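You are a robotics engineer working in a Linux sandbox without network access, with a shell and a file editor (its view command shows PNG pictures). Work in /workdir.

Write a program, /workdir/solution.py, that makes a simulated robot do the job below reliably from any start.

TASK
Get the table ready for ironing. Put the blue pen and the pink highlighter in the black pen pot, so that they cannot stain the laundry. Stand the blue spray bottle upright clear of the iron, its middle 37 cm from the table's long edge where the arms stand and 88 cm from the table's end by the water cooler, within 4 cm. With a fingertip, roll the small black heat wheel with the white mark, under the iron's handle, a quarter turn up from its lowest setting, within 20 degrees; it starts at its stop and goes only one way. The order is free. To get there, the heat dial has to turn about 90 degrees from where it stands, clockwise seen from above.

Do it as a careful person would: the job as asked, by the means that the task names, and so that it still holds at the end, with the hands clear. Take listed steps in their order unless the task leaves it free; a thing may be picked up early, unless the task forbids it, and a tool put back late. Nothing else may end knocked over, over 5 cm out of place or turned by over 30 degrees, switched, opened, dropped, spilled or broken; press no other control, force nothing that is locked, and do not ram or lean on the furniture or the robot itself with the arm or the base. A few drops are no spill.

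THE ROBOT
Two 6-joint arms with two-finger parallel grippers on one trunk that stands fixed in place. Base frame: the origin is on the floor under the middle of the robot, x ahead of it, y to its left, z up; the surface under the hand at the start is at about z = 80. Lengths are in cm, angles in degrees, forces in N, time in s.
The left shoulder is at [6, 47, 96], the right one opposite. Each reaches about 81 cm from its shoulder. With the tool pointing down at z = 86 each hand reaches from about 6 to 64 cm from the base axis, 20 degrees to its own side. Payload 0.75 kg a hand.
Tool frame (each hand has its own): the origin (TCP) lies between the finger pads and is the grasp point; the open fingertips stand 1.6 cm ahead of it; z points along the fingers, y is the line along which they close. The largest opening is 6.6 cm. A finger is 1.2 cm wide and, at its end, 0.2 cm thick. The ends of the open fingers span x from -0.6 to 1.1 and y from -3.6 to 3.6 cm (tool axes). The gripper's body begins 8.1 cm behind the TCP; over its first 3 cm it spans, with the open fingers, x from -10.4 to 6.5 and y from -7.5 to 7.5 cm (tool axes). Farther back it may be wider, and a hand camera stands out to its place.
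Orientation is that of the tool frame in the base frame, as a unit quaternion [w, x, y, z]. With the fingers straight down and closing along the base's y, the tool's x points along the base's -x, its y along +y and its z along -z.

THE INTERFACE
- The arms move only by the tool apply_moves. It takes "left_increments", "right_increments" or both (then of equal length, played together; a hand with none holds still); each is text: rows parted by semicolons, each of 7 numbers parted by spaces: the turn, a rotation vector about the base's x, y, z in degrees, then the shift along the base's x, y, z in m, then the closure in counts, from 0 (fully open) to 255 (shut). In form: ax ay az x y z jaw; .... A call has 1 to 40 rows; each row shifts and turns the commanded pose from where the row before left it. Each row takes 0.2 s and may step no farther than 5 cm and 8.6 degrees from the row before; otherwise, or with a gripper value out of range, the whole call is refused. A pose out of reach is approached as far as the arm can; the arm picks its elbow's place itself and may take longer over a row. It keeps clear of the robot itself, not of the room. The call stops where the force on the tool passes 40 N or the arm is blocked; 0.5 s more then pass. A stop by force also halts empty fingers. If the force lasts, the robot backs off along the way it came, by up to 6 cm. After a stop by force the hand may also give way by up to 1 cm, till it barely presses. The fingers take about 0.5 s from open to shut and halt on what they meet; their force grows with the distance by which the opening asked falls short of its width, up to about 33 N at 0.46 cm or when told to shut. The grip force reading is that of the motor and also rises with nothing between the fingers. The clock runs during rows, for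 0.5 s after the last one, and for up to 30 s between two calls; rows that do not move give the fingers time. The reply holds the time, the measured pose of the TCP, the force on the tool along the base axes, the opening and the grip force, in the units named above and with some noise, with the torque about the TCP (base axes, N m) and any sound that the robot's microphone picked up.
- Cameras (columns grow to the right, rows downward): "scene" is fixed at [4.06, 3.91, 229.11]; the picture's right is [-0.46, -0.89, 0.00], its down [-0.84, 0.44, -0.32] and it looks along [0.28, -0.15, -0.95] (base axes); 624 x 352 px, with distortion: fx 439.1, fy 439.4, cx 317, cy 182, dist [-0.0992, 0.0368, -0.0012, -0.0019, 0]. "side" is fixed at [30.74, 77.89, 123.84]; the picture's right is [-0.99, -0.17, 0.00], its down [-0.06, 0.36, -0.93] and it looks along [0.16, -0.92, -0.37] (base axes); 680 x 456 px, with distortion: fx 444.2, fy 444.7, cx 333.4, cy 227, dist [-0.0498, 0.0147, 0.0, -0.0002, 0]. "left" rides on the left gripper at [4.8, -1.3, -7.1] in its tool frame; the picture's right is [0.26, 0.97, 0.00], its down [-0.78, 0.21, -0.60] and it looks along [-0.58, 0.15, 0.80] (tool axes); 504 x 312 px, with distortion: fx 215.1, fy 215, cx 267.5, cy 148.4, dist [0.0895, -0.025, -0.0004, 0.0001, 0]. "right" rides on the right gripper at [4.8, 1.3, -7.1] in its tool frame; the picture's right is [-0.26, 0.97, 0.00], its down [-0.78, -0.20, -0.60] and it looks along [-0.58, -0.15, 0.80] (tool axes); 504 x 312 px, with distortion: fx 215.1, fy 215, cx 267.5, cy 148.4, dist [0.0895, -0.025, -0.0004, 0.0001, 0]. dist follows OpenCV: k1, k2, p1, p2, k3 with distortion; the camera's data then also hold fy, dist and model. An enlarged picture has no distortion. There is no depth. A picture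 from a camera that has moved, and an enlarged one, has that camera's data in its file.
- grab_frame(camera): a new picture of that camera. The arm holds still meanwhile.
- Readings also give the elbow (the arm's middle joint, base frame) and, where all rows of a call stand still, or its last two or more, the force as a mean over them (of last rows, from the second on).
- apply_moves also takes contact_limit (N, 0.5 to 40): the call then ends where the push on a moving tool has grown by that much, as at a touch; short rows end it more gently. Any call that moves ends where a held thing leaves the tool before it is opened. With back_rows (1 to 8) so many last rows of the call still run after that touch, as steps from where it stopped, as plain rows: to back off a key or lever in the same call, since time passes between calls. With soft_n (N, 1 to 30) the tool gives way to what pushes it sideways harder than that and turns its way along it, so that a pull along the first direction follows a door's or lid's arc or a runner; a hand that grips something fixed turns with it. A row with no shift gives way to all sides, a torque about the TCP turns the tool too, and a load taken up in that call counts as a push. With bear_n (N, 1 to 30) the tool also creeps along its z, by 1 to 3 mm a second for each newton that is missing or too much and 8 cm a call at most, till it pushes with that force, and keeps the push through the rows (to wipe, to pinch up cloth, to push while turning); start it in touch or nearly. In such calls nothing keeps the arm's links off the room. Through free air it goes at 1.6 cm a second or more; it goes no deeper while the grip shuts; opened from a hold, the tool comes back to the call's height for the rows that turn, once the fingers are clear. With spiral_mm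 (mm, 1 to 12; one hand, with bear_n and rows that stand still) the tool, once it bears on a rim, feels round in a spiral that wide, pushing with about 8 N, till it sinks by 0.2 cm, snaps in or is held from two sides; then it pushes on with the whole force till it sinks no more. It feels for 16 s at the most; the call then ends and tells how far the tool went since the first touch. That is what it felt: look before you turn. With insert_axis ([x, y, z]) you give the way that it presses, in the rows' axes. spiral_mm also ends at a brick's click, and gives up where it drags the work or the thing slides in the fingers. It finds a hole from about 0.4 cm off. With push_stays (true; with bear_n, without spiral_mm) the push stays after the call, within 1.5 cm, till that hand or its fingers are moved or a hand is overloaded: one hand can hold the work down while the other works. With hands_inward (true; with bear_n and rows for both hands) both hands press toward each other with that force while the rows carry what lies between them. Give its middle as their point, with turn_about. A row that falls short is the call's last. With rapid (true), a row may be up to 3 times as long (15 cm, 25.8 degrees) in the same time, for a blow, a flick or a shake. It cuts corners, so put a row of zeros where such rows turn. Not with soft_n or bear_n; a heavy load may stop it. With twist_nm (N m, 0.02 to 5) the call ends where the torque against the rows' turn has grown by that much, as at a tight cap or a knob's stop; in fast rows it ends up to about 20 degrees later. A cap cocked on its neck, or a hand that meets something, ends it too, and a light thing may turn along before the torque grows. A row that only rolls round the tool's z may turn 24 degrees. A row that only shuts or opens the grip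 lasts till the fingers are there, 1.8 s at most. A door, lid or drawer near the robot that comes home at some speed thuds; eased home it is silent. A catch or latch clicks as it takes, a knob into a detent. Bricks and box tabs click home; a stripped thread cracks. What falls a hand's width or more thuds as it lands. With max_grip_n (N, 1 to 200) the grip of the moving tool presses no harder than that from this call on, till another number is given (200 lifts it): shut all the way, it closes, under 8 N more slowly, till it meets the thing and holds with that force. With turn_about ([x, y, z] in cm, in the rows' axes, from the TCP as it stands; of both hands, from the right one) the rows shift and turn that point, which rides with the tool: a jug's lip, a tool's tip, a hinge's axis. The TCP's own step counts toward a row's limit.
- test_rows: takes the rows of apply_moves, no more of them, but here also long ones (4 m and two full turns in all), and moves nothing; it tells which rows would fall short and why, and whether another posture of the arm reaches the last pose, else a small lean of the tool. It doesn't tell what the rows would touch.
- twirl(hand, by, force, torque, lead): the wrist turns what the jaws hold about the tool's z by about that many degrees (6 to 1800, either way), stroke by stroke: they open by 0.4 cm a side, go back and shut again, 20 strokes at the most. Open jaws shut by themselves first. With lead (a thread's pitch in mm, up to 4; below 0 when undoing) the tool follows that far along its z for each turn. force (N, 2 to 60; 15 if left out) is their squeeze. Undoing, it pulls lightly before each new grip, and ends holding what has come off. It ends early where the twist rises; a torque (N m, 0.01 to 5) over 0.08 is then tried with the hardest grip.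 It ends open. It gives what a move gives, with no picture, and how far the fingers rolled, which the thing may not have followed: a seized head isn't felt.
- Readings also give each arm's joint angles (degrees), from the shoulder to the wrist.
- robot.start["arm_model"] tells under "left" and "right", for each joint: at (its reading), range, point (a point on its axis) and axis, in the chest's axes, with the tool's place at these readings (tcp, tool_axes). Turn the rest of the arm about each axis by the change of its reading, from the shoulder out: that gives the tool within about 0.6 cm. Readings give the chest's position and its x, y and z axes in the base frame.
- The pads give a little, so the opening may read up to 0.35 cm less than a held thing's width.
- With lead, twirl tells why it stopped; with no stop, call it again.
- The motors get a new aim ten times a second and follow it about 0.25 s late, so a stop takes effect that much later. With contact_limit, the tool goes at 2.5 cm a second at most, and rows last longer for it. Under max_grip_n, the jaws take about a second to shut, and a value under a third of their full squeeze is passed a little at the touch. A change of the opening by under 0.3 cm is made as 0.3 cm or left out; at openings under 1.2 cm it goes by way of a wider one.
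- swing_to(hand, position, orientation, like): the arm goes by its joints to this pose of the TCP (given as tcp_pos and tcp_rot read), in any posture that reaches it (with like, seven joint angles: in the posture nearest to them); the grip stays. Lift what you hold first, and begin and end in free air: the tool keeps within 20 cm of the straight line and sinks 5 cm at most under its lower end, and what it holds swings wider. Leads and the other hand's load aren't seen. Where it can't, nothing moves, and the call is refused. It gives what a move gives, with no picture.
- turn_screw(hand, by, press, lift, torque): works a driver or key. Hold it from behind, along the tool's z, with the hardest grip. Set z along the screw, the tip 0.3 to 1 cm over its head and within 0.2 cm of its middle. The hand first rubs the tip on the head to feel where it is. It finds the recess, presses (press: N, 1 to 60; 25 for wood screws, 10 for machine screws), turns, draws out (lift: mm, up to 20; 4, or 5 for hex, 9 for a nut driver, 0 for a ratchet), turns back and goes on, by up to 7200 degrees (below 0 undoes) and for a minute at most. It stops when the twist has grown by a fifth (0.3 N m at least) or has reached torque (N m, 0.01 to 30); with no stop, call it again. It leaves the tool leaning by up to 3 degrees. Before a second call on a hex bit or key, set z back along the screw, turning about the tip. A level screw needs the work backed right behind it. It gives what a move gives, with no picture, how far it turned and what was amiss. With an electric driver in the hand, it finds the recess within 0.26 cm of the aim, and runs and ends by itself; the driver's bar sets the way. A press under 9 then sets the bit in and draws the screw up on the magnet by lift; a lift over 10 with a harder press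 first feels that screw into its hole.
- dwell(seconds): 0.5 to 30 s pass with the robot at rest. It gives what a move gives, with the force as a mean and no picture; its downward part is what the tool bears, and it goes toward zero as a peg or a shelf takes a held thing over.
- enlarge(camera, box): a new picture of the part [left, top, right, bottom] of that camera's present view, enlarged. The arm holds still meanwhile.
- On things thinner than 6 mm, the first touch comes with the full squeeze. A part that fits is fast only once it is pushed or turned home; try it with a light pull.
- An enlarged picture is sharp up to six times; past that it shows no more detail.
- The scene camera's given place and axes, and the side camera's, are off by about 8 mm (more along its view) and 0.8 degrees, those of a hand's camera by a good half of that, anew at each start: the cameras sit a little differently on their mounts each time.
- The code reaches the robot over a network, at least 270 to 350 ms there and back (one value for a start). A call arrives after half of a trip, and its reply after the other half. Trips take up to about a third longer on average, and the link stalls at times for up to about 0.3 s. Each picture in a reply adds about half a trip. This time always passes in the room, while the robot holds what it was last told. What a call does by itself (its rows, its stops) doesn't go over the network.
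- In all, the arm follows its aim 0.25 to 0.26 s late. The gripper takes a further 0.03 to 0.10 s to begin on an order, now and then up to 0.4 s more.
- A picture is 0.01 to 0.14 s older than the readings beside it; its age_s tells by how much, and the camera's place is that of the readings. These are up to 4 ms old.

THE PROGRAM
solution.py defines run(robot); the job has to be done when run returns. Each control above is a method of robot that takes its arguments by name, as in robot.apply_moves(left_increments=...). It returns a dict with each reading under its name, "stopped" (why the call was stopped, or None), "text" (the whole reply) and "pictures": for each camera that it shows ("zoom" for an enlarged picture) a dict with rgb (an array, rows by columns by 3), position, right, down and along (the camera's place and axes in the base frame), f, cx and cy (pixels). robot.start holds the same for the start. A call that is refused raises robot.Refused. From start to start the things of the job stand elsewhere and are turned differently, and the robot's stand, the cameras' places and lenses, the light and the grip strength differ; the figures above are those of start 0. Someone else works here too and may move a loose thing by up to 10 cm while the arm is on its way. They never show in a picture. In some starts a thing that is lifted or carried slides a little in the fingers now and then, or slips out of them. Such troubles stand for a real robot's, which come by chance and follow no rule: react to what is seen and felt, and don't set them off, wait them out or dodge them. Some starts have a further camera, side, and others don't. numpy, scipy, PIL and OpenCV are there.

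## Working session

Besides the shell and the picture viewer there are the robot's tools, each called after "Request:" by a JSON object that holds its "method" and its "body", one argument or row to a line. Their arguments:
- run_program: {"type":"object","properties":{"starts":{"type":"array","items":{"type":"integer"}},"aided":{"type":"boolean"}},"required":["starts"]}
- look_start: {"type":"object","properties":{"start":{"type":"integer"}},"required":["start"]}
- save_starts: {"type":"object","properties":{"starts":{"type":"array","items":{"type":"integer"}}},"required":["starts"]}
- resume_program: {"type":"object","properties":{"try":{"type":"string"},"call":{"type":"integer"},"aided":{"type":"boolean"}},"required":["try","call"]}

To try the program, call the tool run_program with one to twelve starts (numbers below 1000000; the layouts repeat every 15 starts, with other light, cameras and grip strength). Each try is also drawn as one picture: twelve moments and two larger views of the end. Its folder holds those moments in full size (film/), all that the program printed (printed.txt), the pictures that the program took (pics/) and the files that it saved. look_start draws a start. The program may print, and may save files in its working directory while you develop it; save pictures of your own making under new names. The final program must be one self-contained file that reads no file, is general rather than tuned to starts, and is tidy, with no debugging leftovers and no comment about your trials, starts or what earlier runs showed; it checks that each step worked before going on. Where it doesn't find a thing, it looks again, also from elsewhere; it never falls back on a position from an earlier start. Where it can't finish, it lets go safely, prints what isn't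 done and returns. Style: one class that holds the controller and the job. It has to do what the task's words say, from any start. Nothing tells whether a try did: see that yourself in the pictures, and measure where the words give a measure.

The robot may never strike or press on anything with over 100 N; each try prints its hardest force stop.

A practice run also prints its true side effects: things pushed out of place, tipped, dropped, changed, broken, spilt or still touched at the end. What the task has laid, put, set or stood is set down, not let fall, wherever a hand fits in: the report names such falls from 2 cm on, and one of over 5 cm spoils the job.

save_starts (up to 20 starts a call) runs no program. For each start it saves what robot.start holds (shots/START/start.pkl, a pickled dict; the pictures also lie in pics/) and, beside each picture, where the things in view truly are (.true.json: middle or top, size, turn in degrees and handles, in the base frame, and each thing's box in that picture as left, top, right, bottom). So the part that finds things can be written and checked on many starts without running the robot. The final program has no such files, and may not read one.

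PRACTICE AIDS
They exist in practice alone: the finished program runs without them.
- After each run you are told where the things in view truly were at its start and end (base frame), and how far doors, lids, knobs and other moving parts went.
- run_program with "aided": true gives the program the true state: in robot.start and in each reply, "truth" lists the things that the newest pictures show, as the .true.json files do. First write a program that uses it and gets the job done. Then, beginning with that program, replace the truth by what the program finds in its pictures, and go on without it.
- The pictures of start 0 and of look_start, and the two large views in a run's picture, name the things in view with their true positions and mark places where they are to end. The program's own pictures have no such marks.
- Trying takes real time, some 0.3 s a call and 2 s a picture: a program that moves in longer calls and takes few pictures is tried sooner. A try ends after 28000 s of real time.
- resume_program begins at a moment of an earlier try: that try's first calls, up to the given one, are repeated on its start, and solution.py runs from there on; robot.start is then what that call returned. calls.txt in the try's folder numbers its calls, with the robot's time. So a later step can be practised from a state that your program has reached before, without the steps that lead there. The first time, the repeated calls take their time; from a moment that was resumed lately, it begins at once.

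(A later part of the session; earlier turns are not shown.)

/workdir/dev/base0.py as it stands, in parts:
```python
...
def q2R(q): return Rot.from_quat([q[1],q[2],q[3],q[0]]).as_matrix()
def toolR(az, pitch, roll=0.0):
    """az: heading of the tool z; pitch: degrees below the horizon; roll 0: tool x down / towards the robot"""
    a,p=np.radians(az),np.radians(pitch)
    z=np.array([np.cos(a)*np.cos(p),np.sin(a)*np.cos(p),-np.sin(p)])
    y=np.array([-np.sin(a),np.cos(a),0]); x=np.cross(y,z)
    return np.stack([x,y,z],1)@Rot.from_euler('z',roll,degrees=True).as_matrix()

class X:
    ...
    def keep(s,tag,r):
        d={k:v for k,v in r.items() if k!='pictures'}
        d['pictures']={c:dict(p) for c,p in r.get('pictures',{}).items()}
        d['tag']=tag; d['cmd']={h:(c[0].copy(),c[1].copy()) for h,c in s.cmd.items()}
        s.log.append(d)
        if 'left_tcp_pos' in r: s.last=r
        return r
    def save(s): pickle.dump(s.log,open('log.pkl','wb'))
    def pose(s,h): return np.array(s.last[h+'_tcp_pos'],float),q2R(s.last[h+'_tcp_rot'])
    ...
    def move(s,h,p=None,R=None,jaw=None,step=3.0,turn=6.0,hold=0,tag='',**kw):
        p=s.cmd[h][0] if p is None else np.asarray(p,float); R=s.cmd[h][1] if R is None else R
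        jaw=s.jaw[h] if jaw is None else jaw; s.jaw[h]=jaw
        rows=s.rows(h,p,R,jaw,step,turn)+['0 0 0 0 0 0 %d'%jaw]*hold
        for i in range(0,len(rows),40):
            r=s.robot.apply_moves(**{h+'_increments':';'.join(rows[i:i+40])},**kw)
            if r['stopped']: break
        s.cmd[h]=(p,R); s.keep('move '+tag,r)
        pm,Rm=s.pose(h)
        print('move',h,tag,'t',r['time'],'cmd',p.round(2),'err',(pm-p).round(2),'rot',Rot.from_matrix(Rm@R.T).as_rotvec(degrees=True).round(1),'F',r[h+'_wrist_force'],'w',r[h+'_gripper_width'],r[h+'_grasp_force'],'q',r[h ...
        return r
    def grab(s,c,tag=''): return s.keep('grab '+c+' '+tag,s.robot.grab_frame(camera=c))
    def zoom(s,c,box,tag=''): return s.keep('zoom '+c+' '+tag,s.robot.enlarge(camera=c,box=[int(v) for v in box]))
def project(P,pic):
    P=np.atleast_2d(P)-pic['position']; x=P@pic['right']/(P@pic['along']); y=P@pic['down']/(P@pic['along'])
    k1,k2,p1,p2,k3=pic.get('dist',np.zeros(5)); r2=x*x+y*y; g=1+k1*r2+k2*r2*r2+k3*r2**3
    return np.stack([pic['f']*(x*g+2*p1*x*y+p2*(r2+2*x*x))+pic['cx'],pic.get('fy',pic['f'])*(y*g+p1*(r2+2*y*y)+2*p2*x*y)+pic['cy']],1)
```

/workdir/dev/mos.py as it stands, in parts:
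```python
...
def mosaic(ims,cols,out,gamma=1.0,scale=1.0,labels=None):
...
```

```bash
cd /workdir; python - <<'E'
s=open('dev/base0.py').read()
s=s.replace("        print('move',h,tag","        s.say('move',h,tag").replace("    def save(s):","    def say(s,*a): print(*a,file=open('dbg.txt','a'))\n    def save(s):")
s=s.replace("    def grab(s,c","""    def swing(s,h,p,R,like=None,tag=''):
        q=Rot.from_matrix(R).as_quat(); kw={} if like is None else dict(like=list(like))
        try: r=s.robot.swing_to(hand=h,position=[float(v) for v in p],orientation=[float(v) for v in (q[3],q[0],q[1],q[2])],**kw)
        except s.robot.Refused as e: s.say('refused',e); return
        s.cmd[h]=(np.array(p,float),R); s.keep('move '+tag,r); pm,Rm=s.pose(h)
        s.say('swing',h,tag,'t',r['time'],'cmd',np.round(p,2),'err',(pm-p).round(2),'rot',Rot.from_matrix(Rm@R.T).as_rotvec(degrees=True).round(1),'F',r[h+'_wrist_force'],'q',r[h+'_joint angles'],'stop',r['stopped'],r['text'].split('\\n')[0],r['text'].split('\\n')[-1])
    def grab(s,c""")
open('dev/base0.py','w').write(s)
E
cat > dev/e3.py <<'E'
def run(robot):
    s=X(robot)
    try:
        side=robot.start['pictures']['side']
        def shot(P,w=110):
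            u,v=project(P,side)[0]; u=np.clip(u,w,680-w); v=np.clip(v,w*.67,456-w*.67); s.zoom('side',[u-w,v-w*.67,u+w,v+w*.67])
        P=np.array([36,22,99.]); a=np.degrees(np.arctan2(*(side['position']-P)[1::-1]))
        s.swing('left',P+[0,0,5],toolR(a,90)); shot(P+[0,0,14],140)
        s.move('left',jaw=255,hold=4); shot(P+[0,0,11],90)
        s.swing('left',P+[0,0,5],toolR(a-90,90)); shot(P+[0,0,14],140); shot(P+[0,0,11],90)
        s.move('left',jaw=0,hold=4)
        s.swing('left',[45,30,105],toolR(-23.5,20),like=[23,-10,0,130,0,-20,0]); s.grab('side')
        s.swing('left',[40,30,105],toolR(-26,90),like=[23,-10,0,90,0,90,0])
        for p in(70,50,35,20,35,60): s.move('left',[45,30,105],toolR(-23.5,p),hold=1)
        s.swing('left',[40,47,90],toolR(0,90))
        s.move('left',[40,47,85],hold=1)
        for lim in(3,6):
            z=s.pose('left')[0][2]
            s.move('left',s.cmd['left'][0]-[0,0,5],step=.3,contact_limit=lim); s.say(s.last['text'][:300])
            s.move('left',hold=2)
            s.move('left',s.cmd['left'][0]+[0,0,3],hold=1)
        for w in(60,120,180,220): s.move('left',jaw=w,hold=3)
        s.move('left',s.cmd['left'][0]+[0,0,20],jaw=0)
        for P,az,p,roll in(([30,75,110],50,90,40),([34,88,104],56,80,34),([36,98,100],60,45,165)):
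            s.swing('left',P,toolR(az,p,roll)); s.grab('left')
        s.grab('scene')
    finally: s.save()
E
cat dev/base0.py dev/e3.py > solution.py
```

```text
(no output)
```

Request:
{"method": "run_program", "body": {
  "starts": [1]
}}

```text
start 1: the program ran to its end; ended at 61 s after 37 calls; force stops 0; side effects: none; picture: runs/004_start1/film.png
truly, at the start (base frame, cm): heat dial middle [69.0, -31.0, 86.3], turned to 0.0 degrees (shut 0.0, open 210.0); pen middle [38.6, 15.6, 80.5], turned -73.0 degrees; pen pot middle [46.0, -3.5, 84.9], turned 37.0 degrees; highlighter middle [33.5, -22.8, 80.8], turned 52.0 degrees; blue spray bottle middle [51.0, -15.0, 86.9], turned -90.0 degrees; packing table top [84.0, 7.0, 80.0], turned -90.0 degrees; trigger middle [51.0, -11.5, 94.3], turned to -0.0 degrees (shut 0.0, open 20.0); spray head middle [51.0, -13.9, 89.5], turned -90.0 degrees; strip of tape middle [36.5, -89.8, 80.0], turned -90.0 degrees; strip of tape middle [42.5, -89.8, 80.0], turned -90.0 degrees; strip of tape middle [48.5, -89.8, 80.0], turned -90.0 degrees
truly, at the end (base frame, cm): heat dial middle [69.0, -31.0, 86.3], turned to 0.0 degrees (shut 0.0, open 210.0); pen middle [38.6, 15.6, 80.5], turned -73.0 degrees; pen pot middle [46.0, -3.5, 84.9], turned 37.0 degrees; highlighter middle [33.5, -22.8, 80.8], turned 52.0 degrees; blue spray bottle middle [51.0, -15.0, 86.9], turned -90.0 degrees; packing table top [84.0, 7.0, 80.0], turned -90.0 degrees; strip of tape middle [36.5, -89.8, 80.0], turned -90.0 degrees; strip of tape middle [42.5, -89.8, 80.0], turned -90.0 degrees; strip of tape middle [48.5, -89.8, 80.0], turned -90.0 degrees
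truly, parts that move: heat dial turns from 0 (shut) to 210 (open) degrees: 0 at the start, 0 to 0 on the way, 0 at the end; trigger turns from 0 (shut) to 20 (open) degrees: -0 at the start, -0 to -0 on the way, -0 at the end
```

```bash
cd /workdir; cut -c1-250 runs/004_start1/dbg.txt | grep -v '^left_\|^right_'; python - <<'E'
import sys,pickle; sys.path.insert(0,'dev')
from base0 import *; from mos import mosaic
log=pickle.load(open('runs/004_start1/log.pkl','rb')); o=[]; o2=[]
for d in log:
    if 'left_tcp_pos' in d: p=np.array(d['left_tcp_pos']); R=q2R(d['left_tcp_rot'])
    if d['tag'].startswith('zoom'):
        pic=d['pictures']['zoom']; im=(255*(pic['rgb'][...,::-1]/255.)**.6).astype(np.uint8).copy(); k=1 if len(o)<2 else 0
        for a in range(-12,13,2):
            for z in range(-24,3,2):
                v=np.zeros(3); v[k]=a; v[2]=z; u=project(p+R@v,pic)[0]
                cv2.circle(im,tuple(u.round().astype(int)),1+(a==0 and z==0)*2,(0,0,255) if a%10 and z%10 else (0,255,255),-1)
        o.append(im)
    elif d['tag'].startswith('grab'): o2.append(list(d['pictures'].values())[0]['rgb'][...,::-1])
mosaic(o,2,'v/a.png'); mosaic(o2[1:],2,'v/b.png')
E
```

```text
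swing left  t 1.9 cmd [ 36.  22. 104.] err [ 0.12 -0.29 -1.36] rot [ 1.4  1.7 -0.3] F [14.6, -12.9, 6.8] q [40.0, 8.2, 0.0, 86.1, 0.0, 87.9, 81.7] stop None time: 1.9 chest axes: [[1.0, 0.0, 0.0], [0.0, 1.0, 0.0], [0.0, 0.0, 1.0]]
move left  t 4.8 cmd [ 36.  22. 104.] err [ 0.1  -0.16 -1.4 ] rot [ 1.3  1.6 -0.1] F [11.4, -9.7, 2.9] w 0.0 25.4 q [39.9, 8.0, 0.0, 86.3, 0.0, 87.8, 81.8] stop None []
swing left  t 7.5 cmd [ 36.  22. 104.] err [ 0.1  -0.12 -1.38] rot [1.4 1.7 0.3] F [11.5, -10.2, 3.7] q [39.9, 8.0, 0.0, 86.4, 0.0, 87.8, -7.8] stop None time: 7.5 chest axes: [[1.0, 0.0, 0.0], [0.0, 1.0, 0.0], [0.0, 0.0, 1.0]]
move left  t 11.6 cmd [ 36.  22. 104.] err [ 0.08 -0.11 -1.39] rot [1.4 1.7 0.2] F [1.1, -1.2, 1.4] w 6.6 0.1 q [39.9, 7.9, 0.0, 86.5, 0.0, 87.8, -7.9] stop None []
swing left  t 14.6 cmd [ 45  30 105] err [ 0.17 -0.17 -1.26] rot [ 1.   1.8 -0.3] F [13.5, -6.7, -0.6] q [23.6, -14.1, 0.0, 134.8, -0.9, -8.6, 0.6] stop None time: 14.6 chest axes: [[1.0, 0.0, 0.0], [0.0, 1.0, 0.0], [0.0, 0.0, 1.0]]
swing left  t 18.1 cmd [ 40  30 105] err [-0.08  0.21 -0.52] rot [0.2 0.4 0.1] F [-15.0, 7.8, -8.2] q [26.3, 4.0, 0.0, 88.0, 0.0, 88.6, 0.4] stop None time: 18.1 chest axes: [[1.0, 0.0, 0.0], [0.0, 1.0, 0.0], [0.0, 0.0, 1.0]]
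move left  t 20.0 cmd [ 45.  30. 105.] err [ 0.19 -0.22 -1.58] rot [ 0.8  2.1 -0.1] F [16.9, -8.4, 5.0] w 6.6 0.1 q [23.7, 1.9, 0.0, 94.5, 0.0, 66.1, 0.1] stop None []
move left  t 21.9 cmd [ 45.  30. 105.] err [ 0.18 -0.13 -1.45] rot [ 1.1  2.  -0.1] F [14.4, -6.7, 3.6] w 6.6 0.0 q [23.7, -8.6, 0.0, 112.5, -0.4, 38.3, 0.2] stop None []
move left  t 23.5 cmd [ 45.  30. 105.] err [ 0.13 -0.17 -1.31] rot [ 0.9  1.9 -0.2] F [12.9, -7.8, 1.4] w 6.6 0.1 q [23.7, -13.4, 0.0, 124.6, 0.0, 16.0, -0.1] stop None []
move left  t 25.2 cmd [ 45.  30. 105.] err [ 0.16 -0.08 -1.12] rot [ 0.7  1.8 -0.3] F [12.9, -7.1, -0.1] w 6.6 0.0 q [23.4, -14.3, 0.0, 134.9, -2.1, -8.6, 2.0] stop None []
move left  t 26.8 cmd [ 45.  30. 105.] err [-0.19  0.18 -1.22] rot [0.6 1.2 0.1] F [-5.7, 4.3, -7.5] w 6.6 0.2 q [23.5, -14.5, 0.0, 125.8, -0.3, 15.1, 0.2] stop None []
move left  t 28.9 cmd [ 45.  30. 105.] err [-0.3   0.16 -0.63] rot [0.1 0.5 0.1] F [-12.5, 5.2, -6.7] w 6.6 0.1 q [23.5, -6.1, 0.0, 105.0, 0.0, 51.6, 0.0] stop None []
swing left  t 30.4 cmd [40 47 90] err [ 0.24 -0.13  0.11] rot [ 0.1 -0.5 -0.3] F [2.3, -0.5, 4.7] q [0.3, 4.5, 0.0, 116.3, -0.1, 58.7, -0.1] stop None time: 30.4 chest axes: [[1.0, 0.0, 0.0], [0.0, 1.0, 0.0], [0.0, 0.0, 1.0]]
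move left  t 31.8 cmd [40. 47. 85.] err [-0.05 -0.05 -0.02] rot [ 0.1  0.  -0.3] F [3.3, 0.4, 6.7] w 6.6 0.0 q [0.1, 10.2, 0.0, 120.4, -0.1, 49.5, -0.2] stop None []
move left  t 35.6 cmd [40. 47. 80.] err [ 0.12 -0.04  1.61] rot [ 0.  -0.1 -0.3] F [-3.4, -1.3, 3.6] w 6.6 0.0 q [0.1, 15.1, 0.0, 121.7, 0.0, 43.2, -0.2] stop stopped in row 14 (left hand): the force on the tool changed by as much as was asked; the c
time: 35.6
righ
move left  t 37.0 cmd [40. 47. 80.] err [ 0.12 -0.05  1.62] rot [-0.1 -0.1 -0.2] F [-3.2, -0.8, 1.5] w 6.6 0.1 q [0.0, 15.1, 0.0, 121.7, 0.1, 43.2, -0.2] stop None []
move left  t 38.3 cmd [40. 47. 83.] err [-0.36 -0.07  0.65] rot [-0.1  1.5 -0.5] F [-2.1, 0.4, -10.5] w 6.6 0.0 q [0.0, 12.3, 0.0, 120.7, 0.2, 48.6, -0.5] stop None []
move left  t 40.6 cmd [40. 47. 78.] err [ 0.31 -0.07  5.52] rot [-0.2 -0.3 -0.5] F [-2.0, -0.9, -2.5] w 6.6 0.1 q [0.0, 12.5, 0.0, 120.6, 0.3, 46.6, -0.7] stop stopped in row 7 (left hand): the force on the tool changed by as much as was asked; the c
time: 40.6
move left  t 42.1 cmd [40. 47. 78.] err [0.11 0.01 5.52] rot [ 0.1  0.3 -0.3] F [-5.9, 0.3, -2.7] w 6.6 0.0 q [0.0, 12.5, 0.0, 120.6, -0.1, 47.3, -0.3] stop None []
move left  t 43.3 cmd [40. 47. 81.] err [-0.12 -0.01  4.7 ] rot [ 0.1  1.7 -0.5] F [-2.6, -1.3, -10.8] w 6.6 0.1 q [0.0, 10.1, 0.0, 118.8, -0.1, 52.8, -0.4] stop None []
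move left  t 45.2 cmd [40. 47. 81.] err [-0.08  0.    4.79] rot [ 0.   1.5 -0.5] F [0.4, -1.2, -10.0] w 5.0 0.1 q [0.0, 10.0, 0.0, 118.7, -0.1, 52.9, -0.4] stop None []
move left  t 47.0 cmd [40. 47. 81.] err [-0.02  0.02  4.86] rot [ 0.   1.4 -0.5] F [5.1, -0.5, -6.8] w 3.5 0.0 q [0.0, 9.9, 0.0, 118.7, 0.0, 52.9, -0.5] stop None []
move left  t 48.8 cmd [40. 47. 81.] err [0.03 0.02 4.9 ] rot [-0.1  1.3 -0.5] F [8.7, -0.5, -5.7] w 1.9 0.2 q [0.0, 9.8, 0.0, 118.6, 0.1, 52.8, -0.6] stop None []
move left  t 50.7 cmd [40. 47. 81.] err [0.02 0.   4.95] rot [-0.1  1.3 -0.5] F [1.6, -1.2, -7.3] w 1.0 0.0 q [0.0, 9.8, 0.0, 118.6, 0.1, 52.9, -0.6] stop None []
move left  t 53.0 cmd [ 40.  47. 101.] err [0.6  0.05 4.46] rot [-0.1  1.3 -0.6] F [0.6, 1.1, -9.2] w 6.6 0.0 q [-0.2, -1.7, 0.0, 93.1, 0.1, 90.0, -0.8] stop None []
swing left  t 55.0 cmd [ 30  75 110] err [ 0.03 -0.24 -0.52] rot [-0.5  0.3 -0.2] F [-10.4, -12.9, -11.2] q [-49.1, 2.3, 0.0, 80.5, 0.0, 97.7, -39.3] stop None time: 55.0 chest axes: [[1.0, 0.0001, 0.0], [-0.0001, 1.0, 0.0], [0.0, 0.0, 1.0]]
swing left  t 56.9 cmd [ 34  88 104] err [-0.16 -0.47 -0.66] rot [-1.1  0.8 -0.5] F [-11.6, -17.5, -6.9] q [-55.5, 20.8, 0.0, 66.9, -0.1, 83.7, -34.0] stop None time: 56.9 chest axes: [[1.0, 0.0, 0.0], [0.0, 1.0, 0.0], [0.0, 0.0, 1.0]]
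swing left  t 60.2 cmd [ 36  98 100] err [ 0.15 -0.09 -0.71] rot [-1.   0.5  0.2] F [4.2, 6.1, 6.5] q [-59.1, 21.3, 0.0, 84.5, -1.3, 30.3, -163.1] stop None time: 60.2 chest axes: [[1.0, 0.0, 0.0], [0.0, 1.0, 0.0], [0.0, 0.0, 1.0]]
```

View /workdir/v/a.png

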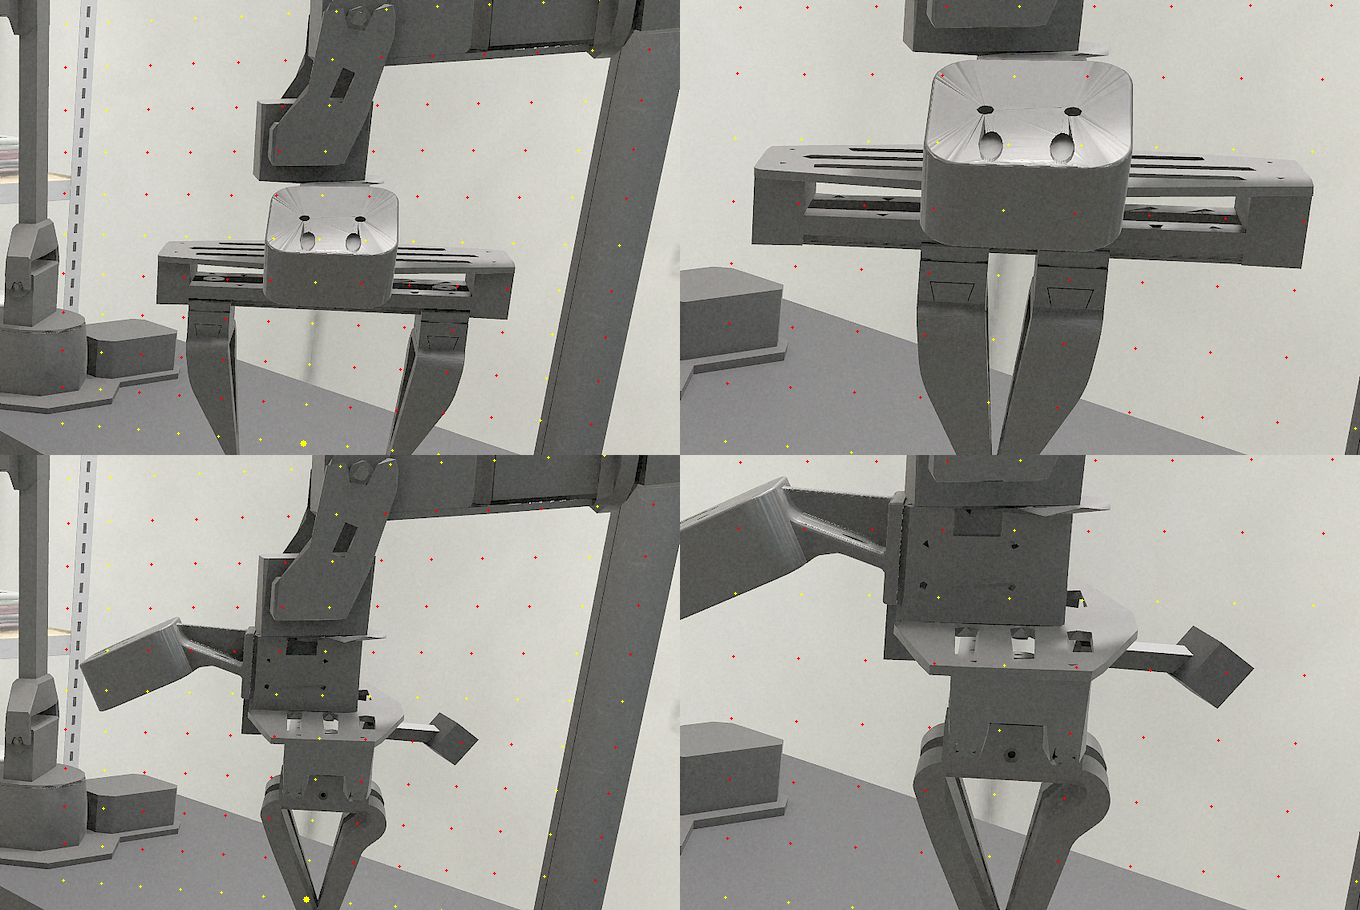

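View /workdir/v/b.png

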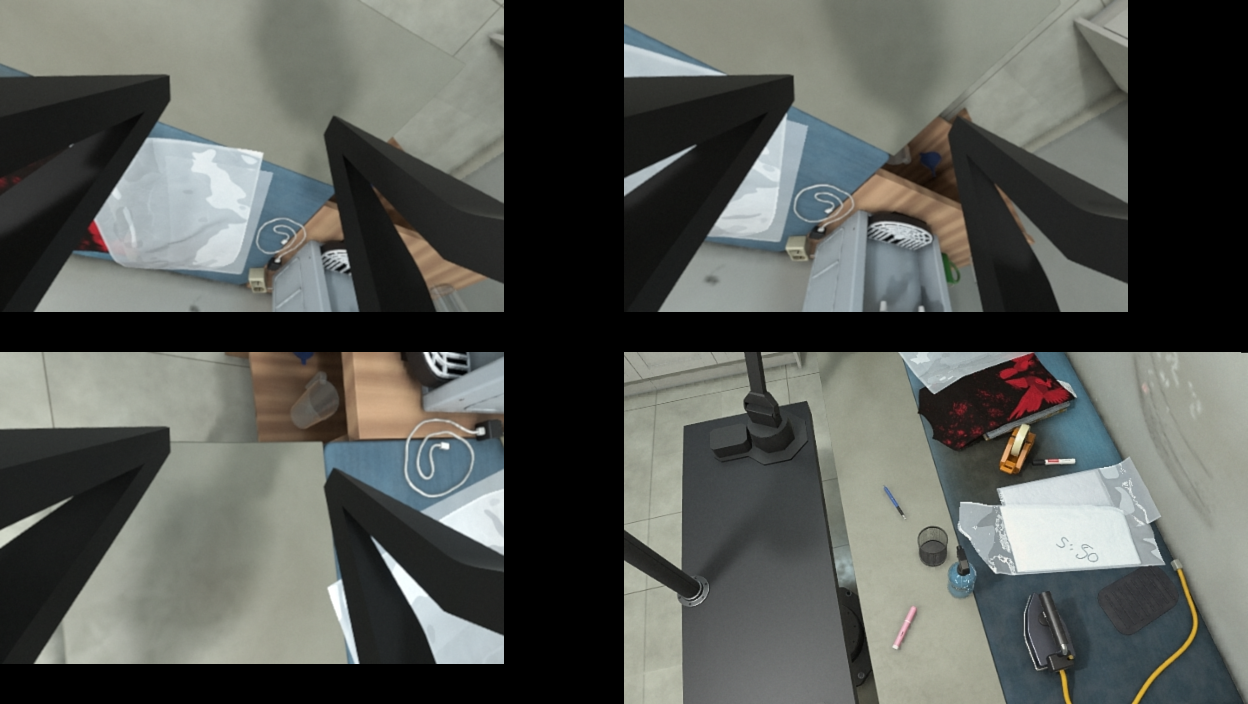

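Request:
{"method": "save_starts", "body": {
  "starts": [100,101,102,103,104,105,106,107,108,109,110,111,112,113,114,115,116,117,118,119]
}}

```text
shots/100: start.pkl, pics/000_scene.true.json, pics/000_right.true.json, pics/000_left.true.json, pics/000_side.true.json
shots/101: start.pkl, pics/000_scene.true.json, pics/000_right.true.json, pics/000_left.true.json, pics/000_side.true.json
shots/102: start.pkl, pics/000_scene.true.json, pics/000_right.true.json, pics/000_left.true.json, pics/000_side.true.json
shots/103: start.pkl, pics/000_scene.true.json, pics/000_right.true.json, pics/000_left.true.json, pics/000_side.true.json
shots/104: start.pkl, pics/000_scene.true.json, pics/000_right.true.json, pics/000_left.true.json, pics/000_side.true.json
shots/105: start.pkl, pics/000_scene.true.json, pics/000_right.true.json, pics/000_left.true.json, pics/000_side.true.json
shots/106: start.pkl, pics/000_scene.true.json, pics/000_right.true.json, pics/000_left.true.json, pics/000_side.true.json
shots/107: start.pkl, pics/000_scene.true.json, pics/000_right.true.json, pics/000_left.true.json, pics/000_side.true.json
shots/108: start.pkl, pics/000_scene.true.json, pics/000_right.true.json, pics/000_left.true.json, pics/000_side.true.json
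shots/109: start.pkl, pics/000_scene.true.json, pics/000_right.true.json, pics/000_left.true.json, pics/000_side.true.json
shots/110: start.pkl, pics/000_scene.true.json, pics/000_right.true.json, pics/000_left.true.json, pics/000_side.true.json
shots/111: start.pkl, pics/000_scene.true.json, pics/000_right.true.json, pics/000_left.true.json, pics/000_side.true.json
shots/112: start.pkl, pics/000_scene.true.json, pics/000_right.true.json, pics/000_left.true.json, pics/000_side.true.json
shots/113: start.pkl, pics/000_scene.true.json, pics/000_right.true.json, pics/000_left.true.json, pics/000_side.true.json
shots/114: start.pkl, pics/000_scene.true.json, pics/000_right.true.json, pics/000_left.true.json, pics/000_side.true.json
shots/115: start.pkl, pics/000_scene.true.json, pics/000_right.true.json, pics/000_left.true.json, pics/000_side.true.json
shots/116: start.pkl, pics/000_scene.true.json, pics/000_right.true.json, pics/000_left.true.json, pics/000_side.true.json
shots/117: start.pkl, pics/000_scene.true.json, pics/000_right.true.json, pics/000_left.true.json, pics/000_side.true.json
shots/118: start.pkl, pics/000_scene.true.json, pics/000_right.true.json, pics/000_left.true.json, pics/000_side.true.json
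shots/119: start.pkl, pics/000_scene.true.json, pics/000_right.true.json, pics/000_left.true.json, pics/000_side.true.json
```

```bash
cd /workdir; cat > dev/noise.py <<'E'
import sys,pickle,glob,json; sys.path.insert(0,'dev')
from base0 import *
for s in sorted(int(x.split('/')[1]) for x in glob.glob('shots/*')):
    st=pickle.load(open(f'shots/{s}/start.pkl','rb')); o=[]
    T={t['name']:t for t in json.load(open(f'shots/{s}/pics/000_scene.true.json'))['things']}
    for c in('scene','left','right'):
        p=st['pictures'][c]; im=p['rgb'].astype(np.float32)
        P=[38,-8,80] if c=='scene' else (np.array(st[c+'_tcp_pos'])*[1,1,0]+[5,0,80])
        u,v=project(np.array(P),p)[0].astype(int); w=im[max(v-12,0):v+12,u-20:u+20]; g=np.log(w.mean(2)+10)
        n=lambda a,b:np.median(np.abs(cv2.GaussianBlur(g,(0,0),a)-cv2.GaussianBlur(g,(0,0),b)))*1480
        o.append('%s %s n%.1f/%.1f'%(c[0],np.median(w,(0,1)).astype(int),n(.1,1),n(1.5,4)))
    print(s,len(st['pictures']),*o,'f',st['pictures']['scene']['f'],st['pictures']['left']['f'],st['pictures']['scene']['position'].round(0),T['packing table']['top'][:2])
E
python dev/noise.py
```

```text
0 4 s [142 150 142] n11.9/6.3 l [112 113 103] n4.3/2.5 r [112 110  96] n8.8/6.3 f 439.1 215.1 [  4.   4. 229.] [84.0, 17.0]
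1 4 s [164 167 150] n5.0/3.3 l [181 182 167] n3.1/2.2 r [158 159 147] n6.7/3.4 f 439.1 215.1 [ 35. -52. 196.] [84.0, 7.0]
2 4 s [156 161 150] n4.9/4.0 l [161 166 152] n7.8/3.3 r [127 131 120] n8.6/8.5 f 375.6 215.1 [ 32. -24. 206.] [84.0, 17.0]
3 4 s [155 154 135] n8.4/5.2 l [185 186 165] n8.7/3.6 r [150 151 130] n9.3/7.9 f 377.1 215.1 [ 28. -38. 202.] [84.0, 17.0]
4 4 s [174 176 164] n4.8/4.3 l [155 160 150] n4.1/2.9 r [143 147 134] n4.2/7.2 f 439.1 215.1 [ 36. -57. 196.] [84.0, 17.0]
5 4 s [167 172 162] n4.0/4.7 l [164 167 156] n4.2/2.7 r [144 146 133] n9.5/7.1 f 351.3 215.1 [ 34. -25. 198.] [89.0, 12.0]
6 4 s [176 169 151] n11.4/13.6 l [172 169 155] n4.7/2.1 r [122 121 107] n7.1/5.5 f 310.1 215.1 [ 32.   7. 195.] [89.0, 17.0]
7 4 s [193 180 159] n4.8/8.0 l [205 201 184] n4.5/3.1 r [170 167 150] n6.3/4.1 f 439.1 215.1 [ 40. -40. 198.] [84.0, 7.0]
8 4 s [183 178 158] n4.4/3.6 l [181 183 163] n9.3/3.7 r [185 184 164] n5.3/6.5 f 347.7 215.1 [ 35.  23. 197.] [84.0, 17.0]
9 4 s [160 158 142] n4.0/3.7 l [168 174 161] n3.2/2.0 r [143 141 126] n5.9/16.4 f 423.2 215.1 [ 40. -47. 198.] [89.0, 17.0]
10 4 s [153 164 154] n5.5/3.4 l [167 168 154] n6.9/3.3 r [118 115 101] n5.4/7.2 f 381.6 215.1 [ 19. -35. 198.] [84.0, 22.0]
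11 4 s [171 173 162] n5.1/4.0 l [152 156 147] n7.7/3.8 r [164 165 158] n10.3/8.8 f 282.6 215.1 [ 32.  11. 190.] [84.0, 12.0]
12 4 s [196 191 169] n5.3/5.5 l [179 176 161] n7.6/2.7 r [144 137 121] n11.2/6.2 f 361.9 215.1 [ 32.  -7. 207.] [84.0, 22.0]
13 4 s [168 163 148] n5.0/6.1 l [169 166 149] n4.0/2.3 r [121 121 107] n7.7/7.6 f 410.7 215.1 [ 39. -16. 203.] [89.0, 17.0]
14 4 s [151 158 147] n6.1/4.8 l [147 149 140] n9.5/4.3 r [136 140 129] n3.2/7.5 f 329.7 215.1 [ 31. -12. 203.] [84.0, 17.0]
15 4 s [147 150 141] n7.6/9.5 l [175 187 178] n6.1/3.0 r [111 113 103] n9.1/7.4 f 439.1 215.1 [ 36. -25. 202.] [84.0, 17.0]
16 4 s [169 176 165] n6.5/4.5 l [170 177 166] n8.7/3.2 r [155 152 136] n4.9/3.0 f 438.9 215.1 [ 21. -48. 191.] [84.0, 7.0]
17 4 s [151 157 148] n4.7/4.1 l [147 153 144] n5.4/3.0 r [112 117 108] n5.2/7.2 f 372.5 215.1 [ 20.   5. 203.] [84.0, 17.0]
18 4 s [160 161 146] n5.1/5.9 l [178 169 148] n5.3/2.7 r [149 146 128] n6.9/7.1 f 362.8 215.1 [ 28.  20. 196.] [84.0, 17.0]
19 4 s [174 177 165] n8.7/6.1 l [166 162 146] n3.4/2.7 r [130 128 115] n6.6/7.9 f 439.1 215.1 [ 43. -43. 200.] [84.0, 17.0]
100 4 s [175 176 162] n8.9/5.9 l [150 149 139] n3.3/3.0 r [127 126 114] n13.5/9.2 f 439.1 215.1 [ 29.  10. 233.] [84.0, 22.0]
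101 4 s [157 162 150] n3.9/2.6 l [179 188 176] n2.9/2.4 r [182 169 147] n6.9/6.9 f 439.1 215.1 [ 35. -44. 196.] [84.0, 12.0]
102 4 s [172 174 157] n3.5/3.8 l [152 161 153] n8.3/3.7 r [97 99 86] n4.9/7.1 f 367.9 215.1 [ 25. -24. 206.] [84.0, 22.0]
103 4 s [144 145 137] n5.0/6.1 l [168 168 157] n3.8/3.2 r [ 98 102  96] n6.3/7.4 f 356.5 215.1 [ 33.   5. 200.] [89.0, 17.0]
104 4 s [160 159 143] n8.1/5.2 l [136 139 129] n7.3/2.8 r [126 124 110] n4.8/6.5 f 355.5 215.1 [ 25. -31. 202.] [84.0, 17.0]
105 4 s [152 158 146] n8.0/5.4 l [177 177 161] n4.0/2.4 r [118 118 105] n6.8/7.4 f 439.1 215.1 [ 13.   1. 230.] [84.0, 17.0]
106 4 s [147 148 135] n7.5/6.8 l [179 179 166] n6.0/3.2 r [178 176 154] n5.1/3.2 f 346.4 215.1 [ 37.  18. 189.] [84.0, 7.0]
107 4 s [164 168 154] n4.0/3.6 l [154 155 146] n3.6/2.6 r [177 182 171] n2.5/6.0 f 325.9 215.1 [ 25. -13. 203.] [84.0, 17.0]
108 4 s [161 164 156] n10.5/5.0 l [138 143 134] n8.5/3.8 r [149 153 141] n9.7/7.4 f 394.6 215.1 [ 19. -47. 197.] [84.0, 17.0]
109 4 s [153 151 137] n7.8/5.0 l [142 140 124] n9.0/3.6 r [155 150 128] n6.2/7.0 f 435.7 215.1 [ 27. -36. 200.] [84.0, 17.0]
110 4 s [167 170 155] n5.8/5.7 l [178 183 172] n4.3/2.4 r [167 163 144] n4.1/10.3 f 316.0 215.1 [ 35.   8. 188.] [89.0, 12.0]
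111 4 s [157 160 153] n6.3/12.4 l [161 162 149] n4.3/2.8 r [144 143 130] n6.7/6.4 f 314.5 215.1 [ 37.  -2. 198.] [89.0, 17.0]
112 4 s [171 178 168] n9.9/8.8 l [170 172 157] n2.7/2.5 r [202 200 177] n3.2/2.4 f 349.7 215.1 [ 47. -30. 199.] [84.0, 7.0]
113 4 s [147 148 135] n6.0/4.3 l [155 162 150] n4.3/2.8 r [147 150 132] n9.8/8.2 f 392.5 215.1 [ 27. -48. 199.] [84.0, 17.0]
114 4 s [139 127 110] n9.4/5.9 l [161 157 141] n3.3/2.4 r [133 126 110] n5.1/17.8 f 376.1 215.1 [ 40.  -6. 204.] [89.0, 17.0]
115 4 s [150 146 139] n4.9/9.1 l [181 188 182] n3.2/2.8 r [143 148 144] n7.8/4.1 f 364.6 215.1 [ 40.  -9. 184.] [84.0, 22.0]
116 4 s [144 145 131] n7.6/4.6 l [155 156 138] n3.1/2.0 r [146 149 132] n5.9/6.7 f 422.7 215.1 [ 34. -35. 198.] [84.0, 12.0]
117 4 s [152 155 143] n3.6/4.3 l [163 167 157] n5.6/2.9 r [127 127 115] n4.4/7.8 f 394.1 215.1 [ 29.   8. 206.] [84.0, 22.0]
118 4 s [158 160 148] n5.2/5.6 l [129 132 121] n4.4/2.5 r [131 134 134] n7.0/8.6 f 439.1 215.1 [ 41. -23. 201.] [89.0, 17.0]
119 4 s [169 169 159] n7.0/6.2 l [172 175 163] n3.4/2.4 r [143 145 138] n5.4/7.9 f 297.7 215.1 [ 39.  -4. 203.] [84.0, 17.0]
```

```bash
cd /workdir; cat > dev/tips.py <<'E'
import sys,pickle,glob,json; sys.path.insert(0,'dev')
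from base0 import *; from mos import mosaic
from scipy.optimize import least_squares
np.set_printoptions(precision=2,suppress=True,linewidth=200)
res={'left':[],'right':[]}; vis=[]
for s in sorted(int(x.split('/')[1]) for x in glob.glob('shots/*')):
    st=pickle.load(open(f'shots/{s}/start.pkl','rb'))
    for h in res:
        pic=st['pictures'][h]; p=np.array(st[h+'_tcp_pos']); R=q2R(st[h+'_tcp_rot'])
        g=pic['rgb'].max(2).astype(np.float32); g=cv2.resize(g,None,fx=4,fy=4,interpolation=cv2.INTER_LINEAR)
        m=(g<75).astype(np.uint8); m=cv2.morphologyEx(m,cv2.MORPH_OPEN,np.ones((5,5))); out=[]
        for side in(-1,1):
            uv=project(p+R@np.array([[.6,side*3.3,1.6],[.6,side*2.3,1.6],[1.6,side*3.3,1.6]]).T.T@np.eye(3) if 0 else p+np.array([[.6,side*3.3,1.6],[.6,side*2.3,1.6],[1.6,side*3.3,1.6]])@R.T,pic)
            u=lambda v:v/np.linalg.norm(v); d=u(uv[1]-uv[0])*.5+u(uv[2]-uv[0])
            P=(np.argwhere(m)[:,::-1]+.5)/4-.5; P=P[np.linalg.norm(P-uv[0],axis=1)<45]
            out.append(P[np.argmax(P@d)] if len(P) else uv[0])
        res[h].append((pic,p,R,np.array(out)))
        if s<12:
            im=pic['rgb'][40:170,120:400,::-1].copy()
            for q in out: cv2.circle(im,(int(round(q[0]))-120,int(round(q[1]))-40),3,(0,0,255))
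            vis.append(im)
mosaic(vis,6,'v/a.png')
for h in res:
    f=lambda x:np.concatenate([(project(p+np.array([[x[0],-3.3,x[1]],[x[0],3.3,x[1]]])@R.T,pic)-o).ravel() for pic,p,R,o in res[h]])
    r=least_squares(f,[.6,1.6],loss='soft_l1',f_scale=5); print(h,r.x,r.fun.reshape(-1,4).mean(0),r.fun.reshape(-1,4).std(0))
    print(np.array([R.T@(pic['position']-p) for pic,p,R,o in res[h]]).std(0))
    ts=[]
    for pic,p,R,o in res[h]:
        r=least_squares(lambda t:(project(p-R@t+np.array([[.6,-3.3,1.6],[.6,3.3,1.6]])@R.T,pic)-o).ravel(),np.zeros(3)); ts.append(np.r_[r.x,np.abs(r.fun).max()])
    print(np.median(ts,0),np.std(ts,0),np.abs(ts).max(0))
E
python dev/tips.py
```

```text
left [0.43 2.49] [-12.9   -3.43   1.32   5.62] [23.78 11.56 15.31 13.52]
[0.07 0.04 0.07]
[ 0.54 -0.27 -2.42  1.34] [1.57 0.91 3.38 6.02] [ 5.12  1.79 12.87 21.96]
right [0.29 3.22] [-5.05  5.53 -7.8  -0.63] [18.53 13.56  9.7   7.85]
[0.09 0.08 0.03]
[ 0.44 -0.31 -2.25  1.7 ] [0.77 0.52 1.97 4.86] [ 2.26  1.34  6.07 18.56]
```

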